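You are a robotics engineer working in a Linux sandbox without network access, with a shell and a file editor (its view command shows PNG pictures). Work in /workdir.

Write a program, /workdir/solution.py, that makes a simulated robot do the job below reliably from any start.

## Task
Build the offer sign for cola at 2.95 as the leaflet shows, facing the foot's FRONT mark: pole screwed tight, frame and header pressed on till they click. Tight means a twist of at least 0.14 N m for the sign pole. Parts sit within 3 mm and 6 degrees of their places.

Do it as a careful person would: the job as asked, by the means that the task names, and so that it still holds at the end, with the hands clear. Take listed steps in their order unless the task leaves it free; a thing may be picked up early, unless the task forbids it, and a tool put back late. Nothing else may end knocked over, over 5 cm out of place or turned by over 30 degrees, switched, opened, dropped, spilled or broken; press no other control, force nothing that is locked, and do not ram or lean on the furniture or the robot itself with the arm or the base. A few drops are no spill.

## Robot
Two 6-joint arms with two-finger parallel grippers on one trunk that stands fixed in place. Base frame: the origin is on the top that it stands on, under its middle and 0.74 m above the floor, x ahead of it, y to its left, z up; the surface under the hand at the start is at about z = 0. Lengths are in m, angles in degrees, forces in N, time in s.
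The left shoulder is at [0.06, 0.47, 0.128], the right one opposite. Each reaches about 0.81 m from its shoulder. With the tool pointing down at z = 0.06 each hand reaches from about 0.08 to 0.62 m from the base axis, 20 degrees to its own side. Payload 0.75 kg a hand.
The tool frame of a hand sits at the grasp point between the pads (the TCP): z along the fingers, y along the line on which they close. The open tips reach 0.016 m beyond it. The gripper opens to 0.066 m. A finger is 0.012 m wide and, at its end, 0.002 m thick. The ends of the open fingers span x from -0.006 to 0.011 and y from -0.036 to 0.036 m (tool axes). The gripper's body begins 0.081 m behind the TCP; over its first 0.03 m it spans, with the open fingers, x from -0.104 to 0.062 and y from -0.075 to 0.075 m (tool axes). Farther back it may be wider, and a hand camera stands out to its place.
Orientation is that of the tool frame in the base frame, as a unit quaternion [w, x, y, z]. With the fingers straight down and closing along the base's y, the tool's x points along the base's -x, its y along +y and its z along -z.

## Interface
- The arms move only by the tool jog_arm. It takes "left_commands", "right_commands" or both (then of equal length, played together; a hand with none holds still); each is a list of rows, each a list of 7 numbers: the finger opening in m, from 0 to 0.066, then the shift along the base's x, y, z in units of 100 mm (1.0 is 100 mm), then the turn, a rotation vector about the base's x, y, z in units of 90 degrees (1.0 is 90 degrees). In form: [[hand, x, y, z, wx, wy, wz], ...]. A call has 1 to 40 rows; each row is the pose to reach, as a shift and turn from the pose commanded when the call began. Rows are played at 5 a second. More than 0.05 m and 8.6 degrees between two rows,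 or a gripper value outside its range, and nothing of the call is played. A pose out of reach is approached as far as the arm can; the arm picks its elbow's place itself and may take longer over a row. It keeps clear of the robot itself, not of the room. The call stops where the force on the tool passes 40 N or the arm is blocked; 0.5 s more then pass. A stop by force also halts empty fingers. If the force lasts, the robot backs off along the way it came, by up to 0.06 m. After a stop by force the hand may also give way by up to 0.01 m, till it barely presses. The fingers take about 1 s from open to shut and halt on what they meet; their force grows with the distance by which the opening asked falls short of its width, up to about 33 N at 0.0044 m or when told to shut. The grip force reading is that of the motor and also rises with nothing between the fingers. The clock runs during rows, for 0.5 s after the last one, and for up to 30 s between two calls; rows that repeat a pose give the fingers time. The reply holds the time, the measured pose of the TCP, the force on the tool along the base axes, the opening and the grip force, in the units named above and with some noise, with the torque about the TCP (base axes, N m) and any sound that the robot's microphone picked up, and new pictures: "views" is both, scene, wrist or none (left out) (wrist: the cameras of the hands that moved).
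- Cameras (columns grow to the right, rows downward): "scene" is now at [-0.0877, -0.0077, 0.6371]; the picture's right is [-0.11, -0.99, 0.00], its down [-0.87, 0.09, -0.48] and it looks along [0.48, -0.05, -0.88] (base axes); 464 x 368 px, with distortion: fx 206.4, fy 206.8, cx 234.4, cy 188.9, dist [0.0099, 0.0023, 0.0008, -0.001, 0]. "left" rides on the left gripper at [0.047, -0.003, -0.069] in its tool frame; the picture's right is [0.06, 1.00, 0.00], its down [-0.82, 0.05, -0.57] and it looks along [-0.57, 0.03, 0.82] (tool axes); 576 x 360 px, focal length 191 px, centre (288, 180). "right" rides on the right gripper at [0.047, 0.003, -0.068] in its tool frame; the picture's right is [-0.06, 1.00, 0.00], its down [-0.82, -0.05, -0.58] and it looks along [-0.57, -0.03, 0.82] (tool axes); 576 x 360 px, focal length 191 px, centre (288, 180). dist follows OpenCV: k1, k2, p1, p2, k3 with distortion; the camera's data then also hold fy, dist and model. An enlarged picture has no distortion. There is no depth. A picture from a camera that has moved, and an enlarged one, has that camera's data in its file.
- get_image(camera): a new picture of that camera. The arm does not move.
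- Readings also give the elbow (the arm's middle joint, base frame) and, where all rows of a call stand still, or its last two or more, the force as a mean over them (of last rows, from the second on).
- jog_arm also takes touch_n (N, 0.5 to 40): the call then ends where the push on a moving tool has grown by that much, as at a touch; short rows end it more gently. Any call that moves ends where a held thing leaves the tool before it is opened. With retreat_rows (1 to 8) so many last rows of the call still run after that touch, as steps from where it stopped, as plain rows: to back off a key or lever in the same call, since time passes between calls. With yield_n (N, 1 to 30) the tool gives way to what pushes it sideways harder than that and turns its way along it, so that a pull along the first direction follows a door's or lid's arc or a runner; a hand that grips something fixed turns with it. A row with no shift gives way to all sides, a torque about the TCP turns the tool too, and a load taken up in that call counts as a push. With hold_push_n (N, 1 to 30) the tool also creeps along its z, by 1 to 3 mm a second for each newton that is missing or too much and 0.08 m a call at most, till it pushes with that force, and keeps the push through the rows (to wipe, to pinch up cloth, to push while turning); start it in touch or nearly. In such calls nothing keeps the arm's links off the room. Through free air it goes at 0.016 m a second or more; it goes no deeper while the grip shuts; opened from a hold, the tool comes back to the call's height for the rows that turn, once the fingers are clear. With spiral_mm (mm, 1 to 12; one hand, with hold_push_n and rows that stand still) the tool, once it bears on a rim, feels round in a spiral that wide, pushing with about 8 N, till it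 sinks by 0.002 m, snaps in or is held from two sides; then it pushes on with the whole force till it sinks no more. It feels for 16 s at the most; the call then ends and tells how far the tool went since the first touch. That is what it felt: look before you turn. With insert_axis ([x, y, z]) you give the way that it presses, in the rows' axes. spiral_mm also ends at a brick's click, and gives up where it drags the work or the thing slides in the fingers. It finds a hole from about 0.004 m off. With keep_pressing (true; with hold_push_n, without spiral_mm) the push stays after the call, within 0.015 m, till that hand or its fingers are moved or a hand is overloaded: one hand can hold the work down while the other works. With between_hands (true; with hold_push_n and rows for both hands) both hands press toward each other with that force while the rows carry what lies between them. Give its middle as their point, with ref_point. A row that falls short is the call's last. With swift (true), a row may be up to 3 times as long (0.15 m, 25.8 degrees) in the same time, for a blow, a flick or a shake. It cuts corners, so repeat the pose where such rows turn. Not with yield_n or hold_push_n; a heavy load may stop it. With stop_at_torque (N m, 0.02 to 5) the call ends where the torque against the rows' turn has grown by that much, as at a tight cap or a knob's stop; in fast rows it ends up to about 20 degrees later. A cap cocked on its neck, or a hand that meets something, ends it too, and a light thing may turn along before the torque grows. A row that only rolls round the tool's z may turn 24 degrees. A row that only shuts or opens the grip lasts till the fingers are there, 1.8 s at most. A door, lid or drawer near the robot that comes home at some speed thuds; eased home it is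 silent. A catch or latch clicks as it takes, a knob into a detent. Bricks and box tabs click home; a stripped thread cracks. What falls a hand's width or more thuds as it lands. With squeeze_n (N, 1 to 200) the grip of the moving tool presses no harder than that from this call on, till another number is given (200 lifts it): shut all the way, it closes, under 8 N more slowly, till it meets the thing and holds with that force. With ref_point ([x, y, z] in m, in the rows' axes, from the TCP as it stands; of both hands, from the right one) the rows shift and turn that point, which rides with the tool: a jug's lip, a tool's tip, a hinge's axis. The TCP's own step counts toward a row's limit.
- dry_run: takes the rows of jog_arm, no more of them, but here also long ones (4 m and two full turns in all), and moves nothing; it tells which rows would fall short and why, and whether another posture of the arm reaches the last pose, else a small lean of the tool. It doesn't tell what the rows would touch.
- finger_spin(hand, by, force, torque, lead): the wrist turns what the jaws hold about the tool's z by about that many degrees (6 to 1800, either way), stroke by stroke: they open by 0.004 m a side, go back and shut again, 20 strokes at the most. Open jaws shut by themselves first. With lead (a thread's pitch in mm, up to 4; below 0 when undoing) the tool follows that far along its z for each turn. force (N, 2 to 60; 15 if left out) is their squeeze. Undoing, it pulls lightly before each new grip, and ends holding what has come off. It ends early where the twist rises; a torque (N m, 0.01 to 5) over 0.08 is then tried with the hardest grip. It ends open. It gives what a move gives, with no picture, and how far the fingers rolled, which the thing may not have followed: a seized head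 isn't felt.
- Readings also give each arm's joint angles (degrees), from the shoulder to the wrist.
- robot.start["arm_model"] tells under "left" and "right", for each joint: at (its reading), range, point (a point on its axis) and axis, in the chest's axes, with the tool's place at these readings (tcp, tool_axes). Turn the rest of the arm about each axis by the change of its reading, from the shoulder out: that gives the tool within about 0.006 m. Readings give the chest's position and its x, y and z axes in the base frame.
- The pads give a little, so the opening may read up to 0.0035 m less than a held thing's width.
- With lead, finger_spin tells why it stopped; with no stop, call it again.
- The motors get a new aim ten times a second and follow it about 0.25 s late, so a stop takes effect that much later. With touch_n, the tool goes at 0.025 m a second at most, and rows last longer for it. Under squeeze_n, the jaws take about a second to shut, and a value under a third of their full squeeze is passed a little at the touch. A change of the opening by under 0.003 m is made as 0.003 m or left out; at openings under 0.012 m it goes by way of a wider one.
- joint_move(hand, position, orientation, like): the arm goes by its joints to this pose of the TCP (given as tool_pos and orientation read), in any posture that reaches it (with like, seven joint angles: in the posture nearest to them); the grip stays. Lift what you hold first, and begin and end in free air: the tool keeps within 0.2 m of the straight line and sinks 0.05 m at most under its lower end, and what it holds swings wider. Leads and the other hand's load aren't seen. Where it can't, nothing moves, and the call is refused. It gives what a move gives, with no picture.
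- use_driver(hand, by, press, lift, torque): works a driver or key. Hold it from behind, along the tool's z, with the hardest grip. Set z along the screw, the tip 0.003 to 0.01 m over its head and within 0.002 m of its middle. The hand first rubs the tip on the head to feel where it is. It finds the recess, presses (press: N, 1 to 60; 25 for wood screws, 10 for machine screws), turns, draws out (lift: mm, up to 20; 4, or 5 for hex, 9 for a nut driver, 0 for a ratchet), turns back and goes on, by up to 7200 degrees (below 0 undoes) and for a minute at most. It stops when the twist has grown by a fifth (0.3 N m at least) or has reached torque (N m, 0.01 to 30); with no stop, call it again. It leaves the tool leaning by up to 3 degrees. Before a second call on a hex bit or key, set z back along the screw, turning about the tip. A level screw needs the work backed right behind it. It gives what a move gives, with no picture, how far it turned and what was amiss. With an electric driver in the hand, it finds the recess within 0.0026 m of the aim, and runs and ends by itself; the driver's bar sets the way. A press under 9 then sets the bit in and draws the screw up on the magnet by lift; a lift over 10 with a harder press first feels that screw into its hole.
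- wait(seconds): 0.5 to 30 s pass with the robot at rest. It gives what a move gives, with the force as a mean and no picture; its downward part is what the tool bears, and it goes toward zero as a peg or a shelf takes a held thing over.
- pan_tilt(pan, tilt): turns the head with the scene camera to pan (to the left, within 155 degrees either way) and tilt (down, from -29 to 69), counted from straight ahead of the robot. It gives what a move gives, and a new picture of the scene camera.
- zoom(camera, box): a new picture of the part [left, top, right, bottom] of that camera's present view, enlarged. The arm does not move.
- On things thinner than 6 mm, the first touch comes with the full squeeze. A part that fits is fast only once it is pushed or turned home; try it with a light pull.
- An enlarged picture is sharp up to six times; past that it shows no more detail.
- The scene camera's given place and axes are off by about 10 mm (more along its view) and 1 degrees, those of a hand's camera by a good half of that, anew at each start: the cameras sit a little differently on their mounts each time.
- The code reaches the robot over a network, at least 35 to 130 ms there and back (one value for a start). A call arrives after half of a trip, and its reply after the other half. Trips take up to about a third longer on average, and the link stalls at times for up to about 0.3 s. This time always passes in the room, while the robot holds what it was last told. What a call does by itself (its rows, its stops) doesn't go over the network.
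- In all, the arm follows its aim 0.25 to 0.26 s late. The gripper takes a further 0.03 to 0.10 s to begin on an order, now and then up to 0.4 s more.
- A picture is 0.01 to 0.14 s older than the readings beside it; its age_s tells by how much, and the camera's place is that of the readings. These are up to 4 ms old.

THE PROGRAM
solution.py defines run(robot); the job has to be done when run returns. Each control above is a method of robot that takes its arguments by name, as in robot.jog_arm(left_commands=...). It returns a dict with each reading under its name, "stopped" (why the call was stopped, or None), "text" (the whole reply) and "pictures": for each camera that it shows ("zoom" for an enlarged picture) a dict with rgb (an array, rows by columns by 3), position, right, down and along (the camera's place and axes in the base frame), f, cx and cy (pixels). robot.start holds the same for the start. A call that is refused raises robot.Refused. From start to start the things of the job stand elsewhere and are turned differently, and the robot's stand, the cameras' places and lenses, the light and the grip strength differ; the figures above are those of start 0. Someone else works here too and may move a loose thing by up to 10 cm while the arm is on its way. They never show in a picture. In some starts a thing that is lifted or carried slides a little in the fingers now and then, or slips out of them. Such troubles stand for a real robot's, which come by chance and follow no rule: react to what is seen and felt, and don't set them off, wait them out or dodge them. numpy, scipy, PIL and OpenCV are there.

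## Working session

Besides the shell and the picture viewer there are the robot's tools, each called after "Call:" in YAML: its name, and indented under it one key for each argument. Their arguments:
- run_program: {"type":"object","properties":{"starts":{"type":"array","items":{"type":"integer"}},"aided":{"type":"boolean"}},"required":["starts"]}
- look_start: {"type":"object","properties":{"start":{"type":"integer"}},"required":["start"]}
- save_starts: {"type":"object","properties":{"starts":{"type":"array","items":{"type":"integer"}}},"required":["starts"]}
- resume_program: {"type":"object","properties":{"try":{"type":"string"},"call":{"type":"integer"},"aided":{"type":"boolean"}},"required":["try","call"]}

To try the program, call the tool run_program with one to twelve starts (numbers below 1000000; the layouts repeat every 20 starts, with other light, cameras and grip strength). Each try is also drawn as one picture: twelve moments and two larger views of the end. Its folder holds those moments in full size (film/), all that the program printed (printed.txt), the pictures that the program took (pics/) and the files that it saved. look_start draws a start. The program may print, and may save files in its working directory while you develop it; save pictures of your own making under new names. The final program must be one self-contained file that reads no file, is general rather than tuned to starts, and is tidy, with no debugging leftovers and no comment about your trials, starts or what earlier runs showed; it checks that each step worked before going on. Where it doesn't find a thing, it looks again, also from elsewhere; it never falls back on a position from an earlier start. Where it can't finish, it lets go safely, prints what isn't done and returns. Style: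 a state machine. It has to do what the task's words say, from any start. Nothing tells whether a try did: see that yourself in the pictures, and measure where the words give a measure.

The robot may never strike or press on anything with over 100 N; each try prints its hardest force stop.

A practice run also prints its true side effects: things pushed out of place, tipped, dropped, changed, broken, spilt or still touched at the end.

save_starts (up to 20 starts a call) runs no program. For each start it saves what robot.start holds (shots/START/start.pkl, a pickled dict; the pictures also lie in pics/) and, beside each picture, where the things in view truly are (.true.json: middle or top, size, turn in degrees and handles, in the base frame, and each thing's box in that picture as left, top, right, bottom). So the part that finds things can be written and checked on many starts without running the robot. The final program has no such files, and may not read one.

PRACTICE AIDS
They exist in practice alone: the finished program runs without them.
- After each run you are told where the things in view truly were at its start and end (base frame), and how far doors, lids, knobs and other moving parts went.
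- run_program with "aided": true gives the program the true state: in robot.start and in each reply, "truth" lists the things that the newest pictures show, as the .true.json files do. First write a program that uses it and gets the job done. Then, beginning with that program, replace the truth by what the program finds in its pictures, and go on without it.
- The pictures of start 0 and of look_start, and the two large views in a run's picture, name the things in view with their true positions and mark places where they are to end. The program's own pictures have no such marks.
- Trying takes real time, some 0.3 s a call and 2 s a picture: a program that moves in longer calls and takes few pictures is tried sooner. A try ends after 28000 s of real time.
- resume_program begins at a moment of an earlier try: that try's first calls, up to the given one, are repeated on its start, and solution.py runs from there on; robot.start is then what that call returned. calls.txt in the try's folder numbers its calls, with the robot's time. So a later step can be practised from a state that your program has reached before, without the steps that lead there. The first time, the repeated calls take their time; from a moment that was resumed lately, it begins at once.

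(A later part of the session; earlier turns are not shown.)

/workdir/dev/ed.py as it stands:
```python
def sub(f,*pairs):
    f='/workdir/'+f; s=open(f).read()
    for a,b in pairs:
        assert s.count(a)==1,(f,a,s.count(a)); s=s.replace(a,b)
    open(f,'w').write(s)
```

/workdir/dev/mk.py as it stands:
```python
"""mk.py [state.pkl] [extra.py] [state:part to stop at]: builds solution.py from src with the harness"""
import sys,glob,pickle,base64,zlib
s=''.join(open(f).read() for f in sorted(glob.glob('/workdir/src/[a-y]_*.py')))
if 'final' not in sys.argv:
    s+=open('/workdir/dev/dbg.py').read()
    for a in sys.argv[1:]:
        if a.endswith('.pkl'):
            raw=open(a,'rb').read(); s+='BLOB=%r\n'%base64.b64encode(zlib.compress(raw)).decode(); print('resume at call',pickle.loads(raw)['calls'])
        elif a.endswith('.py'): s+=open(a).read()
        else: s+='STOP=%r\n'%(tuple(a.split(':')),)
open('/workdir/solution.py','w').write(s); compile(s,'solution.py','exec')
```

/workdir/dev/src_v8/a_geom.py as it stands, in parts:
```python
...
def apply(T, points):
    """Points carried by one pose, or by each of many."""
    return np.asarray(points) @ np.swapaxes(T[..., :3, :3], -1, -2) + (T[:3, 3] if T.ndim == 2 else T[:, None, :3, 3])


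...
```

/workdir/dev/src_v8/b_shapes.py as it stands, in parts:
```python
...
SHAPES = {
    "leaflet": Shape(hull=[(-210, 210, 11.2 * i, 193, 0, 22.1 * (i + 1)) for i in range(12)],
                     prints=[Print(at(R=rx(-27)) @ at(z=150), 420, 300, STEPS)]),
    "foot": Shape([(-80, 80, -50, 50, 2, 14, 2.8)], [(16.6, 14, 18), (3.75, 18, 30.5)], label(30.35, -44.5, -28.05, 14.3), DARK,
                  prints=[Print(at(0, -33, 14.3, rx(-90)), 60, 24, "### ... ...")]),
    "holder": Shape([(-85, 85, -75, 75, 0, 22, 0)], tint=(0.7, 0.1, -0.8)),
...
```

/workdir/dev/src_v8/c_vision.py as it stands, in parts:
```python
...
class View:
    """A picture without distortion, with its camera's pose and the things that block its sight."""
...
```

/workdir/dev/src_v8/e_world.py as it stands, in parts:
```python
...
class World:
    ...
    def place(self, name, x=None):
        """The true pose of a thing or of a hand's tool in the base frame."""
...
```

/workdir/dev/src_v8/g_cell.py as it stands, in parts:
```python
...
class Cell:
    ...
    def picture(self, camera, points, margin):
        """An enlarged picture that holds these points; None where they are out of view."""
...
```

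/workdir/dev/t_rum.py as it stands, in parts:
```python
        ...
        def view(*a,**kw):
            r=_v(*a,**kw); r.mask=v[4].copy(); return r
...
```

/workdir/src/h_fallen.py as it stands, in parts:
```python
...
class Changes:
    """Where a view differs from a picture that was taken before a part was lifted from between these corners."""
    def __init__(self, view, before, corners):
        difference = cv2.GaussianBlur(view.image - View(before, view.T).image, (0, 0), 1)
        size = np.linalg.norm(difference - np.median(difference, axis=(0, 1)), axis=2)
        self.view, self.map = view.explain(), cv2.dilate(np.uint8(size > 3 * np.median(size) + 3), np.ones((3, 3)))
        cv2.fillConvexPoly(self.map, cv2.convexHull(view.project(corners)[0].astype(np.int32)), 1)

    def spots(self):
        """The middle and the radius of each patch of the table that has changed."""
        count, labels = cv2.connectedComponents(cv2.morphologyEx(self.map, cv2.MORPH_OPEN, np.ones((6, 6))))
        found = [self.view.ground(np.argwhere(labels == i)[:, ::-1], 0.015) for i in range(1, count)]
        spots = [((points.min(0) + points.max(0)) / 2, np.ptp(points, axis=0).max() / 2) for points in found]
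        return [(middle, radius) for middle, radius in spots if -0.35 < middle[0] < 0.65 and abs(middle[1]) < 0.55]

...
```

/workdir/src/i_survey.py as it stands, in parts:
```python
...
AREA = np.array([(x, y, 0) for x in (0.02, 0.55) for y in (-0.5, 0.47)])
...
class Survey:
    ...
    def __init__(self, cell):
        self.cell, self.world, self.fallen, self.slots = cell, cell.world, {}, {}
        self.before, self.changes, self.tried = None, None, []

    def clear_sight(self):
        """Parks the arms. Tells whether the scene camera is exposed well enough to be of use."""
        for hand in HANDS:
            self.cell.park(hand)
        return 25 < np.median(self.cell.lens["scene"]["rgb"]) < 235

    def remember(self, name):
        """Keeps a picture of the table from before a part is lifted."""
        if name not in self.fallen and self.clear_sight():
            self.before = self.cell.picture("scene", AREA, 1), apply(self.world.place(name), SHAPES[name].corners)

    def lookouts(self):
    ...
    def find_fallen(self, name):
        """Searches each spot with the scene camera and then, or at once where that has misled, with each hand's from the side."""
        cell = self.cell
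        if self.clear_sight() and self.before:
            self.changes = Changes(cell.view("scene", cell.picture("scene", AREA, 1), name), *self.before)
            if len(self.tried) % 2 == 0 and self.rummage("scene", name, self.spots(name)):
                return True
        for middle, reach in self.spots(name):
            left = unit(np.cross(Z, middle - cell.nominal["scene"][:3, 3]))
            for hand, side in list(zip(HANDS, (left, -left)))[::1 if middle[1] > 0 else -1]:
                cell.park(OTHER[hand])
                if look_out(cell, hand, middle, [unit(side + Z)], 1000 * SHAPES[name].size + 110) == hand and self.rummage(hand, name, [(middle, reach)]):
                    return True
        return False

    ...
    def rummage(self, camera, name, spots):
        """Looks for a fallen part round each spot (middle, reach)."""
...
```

```bash
cd /workdir && export OMP_NUM_THREADS=1 OPENBLAS_NUM_THREADS=1 && cp -r src dev/src_v9 && python3 - <<'EOF'
exec(open('dev/ed.py').read())
sub('src/h_fallen.py',
('''        difference = cv2.GaussianBlur(view.image - View(before, view.T).image, (0, 0), 1)
        size = np.linalg.norm(difference - np.median(difference, axis=(0, 1)), axis=2)
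''','''        earlier = View(before, view.T).image
        exposure = np.median((view.image + 1) / (earlier + 1), axis=(0, 1))
        size = np.linalg.norm(cv2.GaussianBlur(view.image - exposure * earlier, (0, 0), 1), axis=2)
'''))
sub('src/i_survey.py',
('''self.before, self.changes, self.tried = None, None, []''','''self.before, self.changes, self.tried, self.failures = None, None, [], 0'''),
('''        """Searches each spot with the scene camera and then, or at once where that has misled, with each hand's from the side."""
        cell = self.cell
        if self.clear_sight() and self.before:
            self.changes = Changes(cell.view("scene", cell.picture("scene", AREA, 1), name), *self.before)
            if len(self.tried) % 2 == 0 and self.rummage("scene", name, self.spots(name)):
                return True
''','''        """Searches each spot with the scene camera and then, or at once where that has misled, with each hand's from the side.

        After a search in vain, the next one also allows for a part that is too faint to show as a change.
        """
        cell, self.changes = self.cell, None
        if self.clear_sight():
            if self.before and self.failures % 2 == 0:
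                self.changes = Changes(cell.view("scene", cell.picture("scene", AREA, 1), name), *self.before)
            if len(self.tried) % 2 == 0 and self.rummage("scene", name, self.spots(name)):
                return True
'''),
('''                    return True
        return False

    def lose''','''                    return True
        self.failures += 1
        return False

    def lose'''),
('''            self.before = self.cell.picture("scene", AREA, 1), apply(self.world.place(name), SHAPES[name].corners)
''','''            self.before, self.failures = (self.cell.picture("scene", AREA, 1), apply(self.world.place(name), SHAPES[name].corners)), 0
'''))
EOF
cat src/j_plan.py; python3 dev/mk.py runs/039_start103/state_805_drag_five.pkl
```

```text
# ---------------------------------------------------------------- grasps and plans

# In the leaflet's order: where each part goes on its parent, how far above that (mm) it begins to
# enter, how far to each side the fit reaches, how far along the parent it keeps aside on its way
# down past posts and neighbours, and whether it has to be pressed till it clicks.
Seat = namedtuple("Seat", "parent T entry reach berth clicks")
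SEATS = {
    "pole": Seat("foot", at(z=22), 9, 18, 0, False),
    "frame": Seat("foot", at(z=80), 12, 30, 0, True),
    "cola": Seat("frame", at(-60.3, 0, 18), 44, 42, 7, False),
    "two": Seat("frame", at(-5.1, 0, 18), 44, 26, 3, False),
    "nine": Seat("frame", at(39.1, 0, 18), 44, 26, 0, False),
    "five": Seat("frame", at(77.3, 0, 18), 44, 26, -3.5, False),
    "header": Seat("frame", at(z=77), 8, 106, 0, True),
}
TILTS = (0, -15, 15, -30, 30, -45, 45)
HAND_OVER = 5

# The tool's pose in the part's frame, the part's width there, the opening with which
# the fingers come round it, and whether it can be mounted so.
Grasp = namedtuple("Grasp", "T width opening cost mounts")
Step = namedtuple("Step", "state hand grasp T")


def pinches(points, closing, pointing, tilts, width, cost=0.0, mounts=False, spare=20):
    """Grasps with the pads' middle at these points (mm), each way round and tilted about the closing line."""
    return [Grasp(at(*point, np.c_[np.cross(side * closing, pointing), side * closing, pointing] @ ry(tilt)) @ inv(PAD),
                  width * MM, (width + spare) * MM, cost + (tilt / 50) ** 2, mounts)
            for point in points for side in (1, -1) for tilt in tilts]


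def tile_grasps(half):
    """By the faces from above, from the sides and from below; by the edges for a tile that lies."""
    edge = half - 7
    grasps = (pinches([(0, 0, 60)], Y, -Z, TILTS, 4, mounts=True)
              + pinches([(-edge, 0, 59), (edge, 0, 59)], Y, -Z, TILTS, 4, edge / 10, mounts=True)
              + pinches([(0, 0, 6)], Y, Z, (0, -30, 30), 4, 1.5))
    for side in (1, -1):
        for z, cost in ((14, 0.5), (33, 3.0), (52, 3.0)):
            grasps += pinches([(side * edge, 0, z)], Y, -side * X, (0, -30, 30), 4, cost)
        if half < 25:
            grasps += pinches([(0, side * 4.5, z) for z in (20, 33)], X, -side * Y, TILTS, 2 * half, 2.0)
            grasps += pinches([(0, side * 4.5, z) for z in (8, 33, 58)], X, -side * Y, TILTS, 2 * half, 5.0, spare=8)
        else:
            grasps += [grasp for closing in (X, Z) for grasp in pinches([(0, side * 4.5, 33)], closing, -side * Y, TILTS[:5], 66, 30.0, spare=0)]
    return grasps


def pole_grasps():
    tilts = (0, -30, 30, -45, 45, -60, 60, -75, 75, -90, 90)
    grasps = [grasp for roll in range(30, 180, 30) for grasp in pinches([(0, 0, 44)], rz(roll) @ Y, -Z, tilts, 22, mounts=True)]
    for spare, cost in ((20, 0), (4, 2)):
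        grasps += pinches([(0, 0, 44)], Y, -Z, tilts, 22, cost, True, spare)
        grasps += pinches([(0, 0, 9)], Y, X, TILTS[:3], 29, cost, False, spare) + pinches([(0, 0, 9)], Y, -X, TILTS[:3], 29, cost, False, spare)
    return grasps


GRASPS = {
    "pole": pole_grasps(),
    "frame": (pinches([(0, 0, 14)], Y, -Z, (0, -10, 10), 24, mounts=True)
              + pinches([(-80, 0, 14), (80, 0, 14)], Y, -Z, TILTS, 24, 0.5)
              + pinches([(58.2, 0.2, 52)], Y, -Z, TILTS, 11.6)
              + pinches([(x, 14.2, 9) for x in (-65, -40, 40, 65)], Z, -Y, TILTS[:3], 18, 1.0)
              + pinches([(x, -7, 9) for x in (-60, 39)], Z, Y, TILTS[:3], 18, 1.0)),
    "header": (pinches([(0, 0, 27)], Y, -Z, TILTS, 16, mounts=True)
               + pinches([(-60, 0, 27), (60, 0, 27)], Y, -Z, TILTS, 16)
               + pinches([(-60, 0, 11), (60, 0, 11)], Y, Z, TILTS, 16)
               + [grasp for side in (1, -1)
                  for grasp in pinches([(x, side * 3.5, 19) for x in (-65, -45, 45, 65)], Z, -side * Y, TILTS[:5], 38, 0.5)]),
    "cola": tile_grasps(33),
    **{name: tile_grasps(16) for name in ("two", "nine", "five")},
}


def rate(cell, hand, poses, opening, solids):
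    """The cost of standing at these poses, which grows as the joints' range or the room runs out."""
    q = joints_for(hand, np.array(poses))
    easy = ease(q - cell.world.x[cell.world.zero[hand]]).min()
    if easy < 3:
        return np.inf
    fingertips = Space(hand, finger_points(opening), solids).clearance(q, -MM).min()
    palm = Space(hand, PALM_SKIN, solids).clearance(q).min()
    if fingertips < -4 * MM or palm < 4 * MM:
        return np.inf
    room = np.array([easy / 14, q[:, 2].min() / (90 * DEG), fingertips / 0.01, palm / 0.03])
    return 3 * (np.maximum(1 - room, 0) ** 2).sum() + 10 * (fingertips < 1.5 * MM) + 6 * (easy < 8)


class Planner:
    """Chooses the hands and grasps by which one part gets to its seat, handing it over where needed."""

    def __init__(self, cell, name):
        self.cell, self.world, self.name = cell, cell.world, name
        self.solids, self.hull = cell.solids(without=[name]), [(np.eye(4), SHAPES[name].hull)]
        self.grasps = [grasp for grasp in GRASPS[name] if gap(apply(grasp.T, PALM_SKIN), self.hull) > 0.003]
        self.rates, self.meetings = {}, {}

    def rate(self, hand, poses, opening):
        key = (hand, opening, (np.round(poses, 4) + 0.0).tobytes())
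        if key not in self.rates:
            self.rates[key] = rate(self.cell, hand, poses, opening, self.solids)
        return self.rates[key]

    def pick_cost(self, hand, grasp):
        T = self.world.place(self.name) @ grasp.T
        return self.rate(hand, [T, T @ at(z=-45), T @ at(z=-90), at(z=50) @ T], grasp.opening)

    def mounting(self, hand, grasp):
        """The cost of mounting with this grasp, and the best way round for the part on its parent."""
        seat, options = SEATS[self.name], [(np.inf, None)]
        for yaw in range(0, 360, 30) if self.name == "pole" else [0]:
            S = seat.T @ at(R=rz(yaw))
            T = self.world.place(seat.parent) @ S @ grasp.T
            if grasp.mounts and self.rate(hand, [T], grasp.width - MM) < np.inf:
                options.append((self.rate(hand, [T, T @ at(z=-45), at(z=seat.entry + 45) @ T], grasp.opening), S))
        return min(options, key=lambda option: option[0])

    def meeting(self, giver, first, second):
        """The part's pose at which it can pass from the first grasp to the other hand's second, or None."""
        taker = OTHER[giver]
        tools = {giver: np.array([first.T @ at(z=-back) for back in (0, 25, 50)]),
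                 taker: np.array([second.T @ at(z=-back) for back in (0, 45, 90)])}
        for (a, b), (grasp, other) in zip(((giver, taker), (taker, giver)), ((first, second), (second, first))):
            if gap(apply(tools[a], hand_points(grasp.opening)), [(other.T, hand_boxes(other.opening))]).min() < 0.012:
                return None
        wrists = {hand: apply(tools[hand][0], -HAND_LENGTH * Z) for hand in HANDS}
        middle, across = (first.T[:3, 3] + second.T[:3, 3]) / 2, unit(wrists["left"] - wrists["right"])
        ahead = unit(np.cross(across, wrists["left"] - middle + 1e-4))
        R = rot(RANDOM.uniform(-1, 1, (1500, 3)) * [0.5, 1.2, 0.6]) @ np.array([ahead, across, np.cross(ahead, across)])
        T = np.tile(np.eye(4), (len(R), 1, 1))
        T[:, :3, :3], T[:, :3, 3] = R, RANDOM.uniform((0.2, -0.12, 0.2), (0.42, 0.12, 0.34), (len(R), 3)) - R @ middle
        q = {hand: joints_for(hand, T[:, None] @ tools[hand]) for hand in HANDS}
        easy = np.minimum(*(ease(q[hand]).min(1) for hand in HANDS))
        for i in np.argsort(-easy)[:60]:
            load = apply(T[i], skin(SHAPES[self.name].hull, 0.02))
            if easy[i] > 10 and gap(load, self.solids) > 0.04 and all(
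                    Space(hand, hand_points(0.04), self.solids).clearance(q[hand][i]).min() > 0.035 and
                    Space(hand, PALM_SKIN, arm_boxes(OTHER[hand], q[OTHER[hand]][i, 0], 0.04)[1:]).clearance(q[hand][i]).min() > 0.035
                    for hand in HANDS):
                return T[i]
        return None

    def can_meet(self, giver, i, j):
        if (giver, i, j) not in self.meetings:
            self.meetings[giver, i, j] = self.meeting(giver, self.grasps[i], self.grasps[j])
        return self.meetings[giver, i, j] is not None

    def cheapest(self, firsts, mounts, takes):
        """The cheapest chain of holds (hand, grasp number) from a first one, by hand-overs to those of takes, to one that mounts, or None."""
        least = {hand: min(HAND_OVER + self.grasps[i].cost + mounts[hand, i] for i in takes) for hand in HANDS}
        queue, reached = [], set()

        def add(cost, chain):
            hand, i = chain[-1]
            cost += HAND_OVER + self.grasps[i].cost
            heapq.heappush(queue, (cost + min(least[OTHER[hand]], HAND_OVER + least[hand]), cost, chain, False))
            heapq.heappush(queue, (cost + mounts[hand, i], cost, chain, True))

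        for hold, cost in firsts.items():
            add(cost, [hold])
        while queue and queue[0][0] < np.inf:
            _, cost, chain, done = heapq.heappop(queue)
            if (done or chain[-1] not in reached) and (len(chain) == 1 or self.can_meet(*chain[-2], chain[-1][1])):
                if done:
                    return chain
                reached.add(chain[-1])
                for i in takes:
                    add(cost, chain + [(OTHER[chain[-1][0]], i)])
        return None

    def ways_out(self, points):
        """The level shifts that take a lying part to the most open places without rubbing on anything, each with its cost."""
        shifts = turn(2, RANDOM.uniform(0, 2 * np.pi, 300))[..., 0] * RANDOM.uniform(0.03, 0.14, (300, 1))
        ends = points.mean(0) + shifts
        free = gap(points + shifts[:, None] * fractions(12)[:, None, None, None], self.solids, 0.01).min(0) > min(gap(points, self.solids), 0) - MM
        costs = 15 * np.linalg.norm(shifts, axis=1) - 60 * gap(ends[:, None] + np.outer((0.03, 0.08, 0.13), Z), self.solids, 0.1)
        usable = free & (np.abs(ends - AREA.mean(0))[:, :2] < (0.2, 0.35)).all(1)
        return [(shifts[i], costs[i]) for i in np.argsort(costs) if usable[i]][:40]

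    def dragging(self):
        """The step in which shut fingertips, set on top of a lying part, draw it out into the open; None if there is none."""
        T, shape, tips = self.world.place(self.name), SHAPES[self.name], finger_points(0)
        points, least, best = apply(T, skin(shape.hull, 0.008)), np.inf, None
        for shift, cost in self.ways_out(points) * 30:
            aside = 0.7 * (RANDOM.choice(points) - points.mean(0)) * [1, 1, 0]
            over = points.mean(0) + aside + Z
            spot = over - Z * min(shape.first_hit(apply(inv(T), over), apply(inv(T), [over - Z]))[0], 2)
            R = rz(RANDOM.uniform(0, 360)) @ ry(RANDOM.uniform(0, 65)) @ DOWN @ rz(RANDOM.uniform(0, 360))
            tool = pose(spot - R @ tips[(tips @ R[2]).argmin()], R)
            poses = [pose(share * shift) @ tool @ at(z=-back) for share, back in ((0, 0), (0, 45), (0, 90), (0.5, 0), (1, 0), (1, 45))]
            for hand in HANDS:
                total = cost + 200 * aside @ aside / shape.size + rate(self.cell, hand, poses, 0, self.solids)
                if total < least:
                    least, best = total, Step("drag", hand, Grasp(inv(T) @ tool, 0, 0.03, 0, False), pose(shift))
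        return best

    def next_step(self, show=False):
        """The first step of the cheapest plan (show: of one in which the other hand gets to see the held part)."""
        holder, grasps = self.world.things[self.name].parent, self.grasps
        takes = [i for i, grasp in enumerate(grasps) if grasp.opening > grasp.width]
        if holder in HANDS:
            grasps.append(self.cell.grasp[holder]._replace(T=inv(self.world.relative(self.name))))
        holds, held = list(itertools.product(HANDS, range(len(grasps)))), (holder, len(grasps) - 1)
        mounts = {(hand, i): self.mounting(hand, grasps[i])[0] for hand, i in holds}
        if holder in HANDS:
            firsts, mounts[held] = {held: 0}, np.inf if show else mounts[held] / 2
        else:
            firsts = {(hand, i): self.pick_cost(hand, grasps[i]) for hand, i in holds}
        chain = self.cheapest(firsts, mounts, takes)
        if chain is None:
            step = self.dragging() if holder is None else None
            if step is None:
                raise Missing(self.name, "cannot be brought to its place from where it is")
            return step
        (hand, i), *rest = chain
        if holder not in HANDS:
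            return Step("pick", hand, grasps[i], None)
        if not rest:
            return Step("mount", hand, grasps[i], self.mounting(hand, grasps[i])[1])
        return Step("hand_over", OTHER[hand], grasps[rest[0][1]], self.meetings[hand, i, rest[0][1]])


def look_out(cell, hand, target, sides, distance=130):
    """Sets a hand where it sees a point as nearly as it can from one of these sides, and gives its camera; else the scene camera stands in."""
    cell.grip(hand, 0.066)
    space = cell.space(hand)
    T = np.array([pose(target, rz(heading) @ ry(90 + dip) @ rz(roll)) @ at(z=-back)
                  for heading in range(0, 360, 10) for dip in (20, 35, 50) for roll in (0, 180) for back in (distance, distance + 50)])
    q, sights = joints_for(hand, T), apply(T, [[0.047, 0, -0.069]]) - target
    order = np.argsort(np.maximum(30 - ease(q), 0) / 100 - (np.array(sides) @ unit(sights[:, 0]).T).max(0))
    clear = (i for i in order if ease(q[i]) > 12 and space.clearance(q[i])[0] > 0.045
             and gap(target + np.linspace(0.45, 1, 10)[:, None] * sights[i], space.solids) > 0.02)
    for i in itertools.islice(clear, 0, 30, 5):
        if space.path(cell.posture(hand), q[i]) is not None:
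            cell.travel(hand, T[i])
            return hand
    return "scene"


def round_collar(hand, foot, roll):
    """The upright tool pose with the pads round the pole's collar, at this angle of the last joint."""
    q = joints_for(hand, pose(apply(foot, 40 * MM * Z), DOWN))
    return tool_at(hand, np.r_[q[:5], roll * DEG]) @ at(x=-1)


def screwing(cell):
    """The hand that screws the pole best, and the angles of its last joint between which it turns freely."""
    solids, rolls, options = cell.solids(without=["pole"]), range(-150, 151, 30), []
    for hand in HANDS:
        poses = [round_collar(hand, cell.world.place("foot"), roll) for roll in rolls]
        costs = [rate(cell, hand, [T, T @ at(z=-90)], 0.056, solids) for T in poses]
        options += [(max(costs[i:j + 1]) - (j - i), hand, rolls[i], rolls[j]) for i in range(len(rolls)) for j in range(i + 2, len(rolls))]
    if min(options)[0] == np.inf:
        raise Trouble("no hand can turn the pole")
    return min(options)[1:]


def free_place(cell, hand):
    """A tool pose, leaning as now, at which the hand's load is down on a clear part of the table."""
    space, R = cell.space(hand), cell.world.place(hand)[:3, :3]
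    height = 2 * MM - (space.points @ R.T)[:, 2].min()
    for x, y, yaw in RANDOM.uniform((0.1, -0.45, -180), (0.5, 0.45, 180), (300, 3)):
        T = pose((x, y, height), rz(yaw) @ R)
        q = joints_for(hand, np.array([T, at(z=60) @ T]))
        if ease(q).min() > 10 and space.clearance(q, -1).min() > 0.03:
            return T
    raise Trouble("there is no room to set the part down")
resume at call 805
```

Call:
resume_program:
  try: "runs/039_start103"
  call: 805
  aided: true

```text
start 103: the program ran to its end; ended at 1988 s after 232 calls; force stops 0; side effects: none; picture: runs/041_start103/film.png
truly, at the start (base frame, m): sign foot middle [0.263, -0.104, 0.016], turned -92.0 degrees; cola tile middle [0.373, -0.271, 0.043], turned -66.0 degrees; number two tile middle [0.359, -0.377, 0.043], turned -66.0 degrees; number nine tile middle [0.3, -0.379, 0.043], turned -66.0 degrees; number five tile middle [0.318, -0.282, 0.043], turned -66.0 degrees; sign pole middle [0.118, -0.047, 0.013], turned 48.0 degrees; price frame middle [0.275, 0.15, 0.042], turned -90.0 degrees; sign header middle [0.407, 0.133, 0.008], turned -100.0 degrees; number three tile middle [0.276, -0.324, 0.043], turned -66.0 degrees; number seven tile middle [0.338, -0.33, 0.043], turned -66.0 degrees; tea tile middle [0.405, -0.344, 0.043], turned -66.0 degrees; tile holder middle [0.338, -0.33, 0.011], turned -66.0 degrees; leaflet middle [0.595, -0.153, 0.133], turned -90.0 degrees
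truly, at the end (base frame, m): sign foot middle [0.263, -0.104, 0.016], turned -92.0 degrees; cola tile middle [0.265, -0.044, 0.131], turned -92.0 degrees; number two tile middle [0.264, -0.098, 0.131], turned -92.0 degrees; number nine tile middle [0.262, -0.143, 0.131], turned -92.0 degrees; number five tile middle [0.261, -0.181, 0.131], turned -92.0 degrees; sign pole middle [0.263, -0.104, 0.055], turned -165.0 degrees; price frame middle [0.263, -0.104, 0.123], turned -92.0 degrees; sign header middle [0.263, -0.104, 0.176], turned -91.0 degrees; number seven tile middle [0.332, -0.331, 0.043], turned -65.0 degrees; tea tile middle [0.396, -0.345, 0.043], turned -65.0 degrees; number three tile middle [0.267, -0.328, 0.043], turned -65.0 degrees; tile holder middle [0.329, -0.332, 0.011], turned -65.0 degrees
06 arrive right: [ 0.6  0.4 -1.6] [ 0.1 -0.7  0.2] [-0.5  0.1  0.  -0.1  0.2  0.2]
    #1008 arrive right: [ 0.6 -0.7 -0.5] [ 0.2  0.2 -0.1 -0.1  0.   0.2]
    #1011 right sees foot: q 0.97 off [-1.  -0.3  2.1  0.   0.2 -0.3] chi 2 
    #1011 right sees frame: q 0.00 off [0. 0. 0. 0. 0. 0.] chi 0 REJECTED
    #1011 right sees header: q 0.84 off [ 0.1 -0.9 -0.2  0.1 -0.   0.1] chi 1 
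    #1014 left sees foot: q 0.99 off [-0.2 -0.   0.  -0.   0.1  0.1] chi 0 
    #1014 left sees frame: q 0.93 off [-0.1 -0.1 -0.2  0.  -0.1  0. ] chi 1 
    #1014 left sees header: q 1.11 off [ 1.   0.4 -0.2 -0.  -0.4  0.1] chi 2 
      frame on foot [ 0.1 -0.3  0.8  0.3  0.   0.5]
    #1014 MISPLACED [ 0.2  1.  13.2  0.5 -0.2  0.6] in hand [ 0.7  0.6 -2.7 -0.2  0.1 -0.6]
      there? True [ 0.2  1.  -1.8  0.5 -0.2  0.6]
    #1016 arrive right: [ 0.8  0.4 -0.3] [ 0.3  0.3  0.1 -0.1  0.1  0.1]
    #1017 push -6: off [-0.3 -0.7  1.3  0.4 -0.   0.2] F [0.8, 1.8, 14.4]
    #1020 right sees foot: q 0.98 off [ 0.3  0.3  0.7  0.  -0.1 -0.2] chi 0 
    #1020 right sees frame: q 0.00 off [0. 0. 0. 0. 0. 0.] chi 0 REJECTED
    #1020 right sees header: q 0.86 off [-0.  -1.  -0.1 -0.3 -0.   0. ] chi 0 
    #1023 left sees foot: q 0.99 off [ 1.  -0.7  0.  -0.  -0.   0.2] chi 2 
    #1023 left sees frame: q 0.95 off [-0.4  0.1  0.3  0.  -0.1  0.2] chi 1 
    #1023 left sees header: q 1.11 off [ 0.6  0.6  0.8  0.1 -0.5  0.1] chi 3 
      frame on foot [ 0.1 -0.3  0.8  0.3  0.   0.6]
    #1023 MISPLACED [ 0.2 -0.5  1.9  0.6  0.1  0.4] in hand [ 1.   0.9 -3.4 -0.6 -0.1 -0.7]
== press header #1023 t=1964.5 cpu=53 
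    #1025 push -12: off [-0.7 -0.7  1.5  0.3 -0.   0.2] F [3.2, 6.7, 16.2]
    #1026 jog_arm t=1970.7 stopped=None | heard: snap
    #1026 push -17: off [-0.6 -0.1  0.9  0.3 -0.   0.2] F [5.1, 9.4, 22.7]
== check header #1029 t=1975.7 cpu=53 
    #1032 right sees foot: q 0.83 off [ 0.1 -0.2  0.7 -0.1 -0.1 -0.2] chi 1 
    #1032 right sees frame: q 0.62 off [ 0.7 -0.1  0.1  0.   0.3  0.2] chi 3 
    #1032 right sees header: q 0.96 off [-0.9  0.3 -0.3  0.  -0.5  0.1] chi 3 
    #1035 left sees foot: q 0.99 off [-0.6  0.4 -0.   0.   0.   0.1] chi 1 
    #1035 left sees frame: q 0.95 off [-0.5  0.4  0.2  0.  -0.1 -0.1] chi 1 
    #1035 left sees header: q 1.03 off [ 0.5 -0.   0.8 -0.  -0.5  0.1] chi 2 
      frame on foot [ 0.2 -0.3  0.8  0.3  0.   0.6]
    #1035 MISPLACED [-0.2 -0.2  0.7  0.8 -0.   0.2]  [-0.2 -0.2  0.7  0.8 -0.   0.2]
== finish  #1035 t=1978.8 cpu=55 
The sign is built.
```

```bash
cd /workdir && python3 dev/mk.py && tail -3 solution.py
```

```text
    if BLOB:
        st = pickle.loads(zlib.decompress(base64.b64decode(BLOB))); thaw(robot, st).run(st['state'])
    else: Job(robot).run()
```

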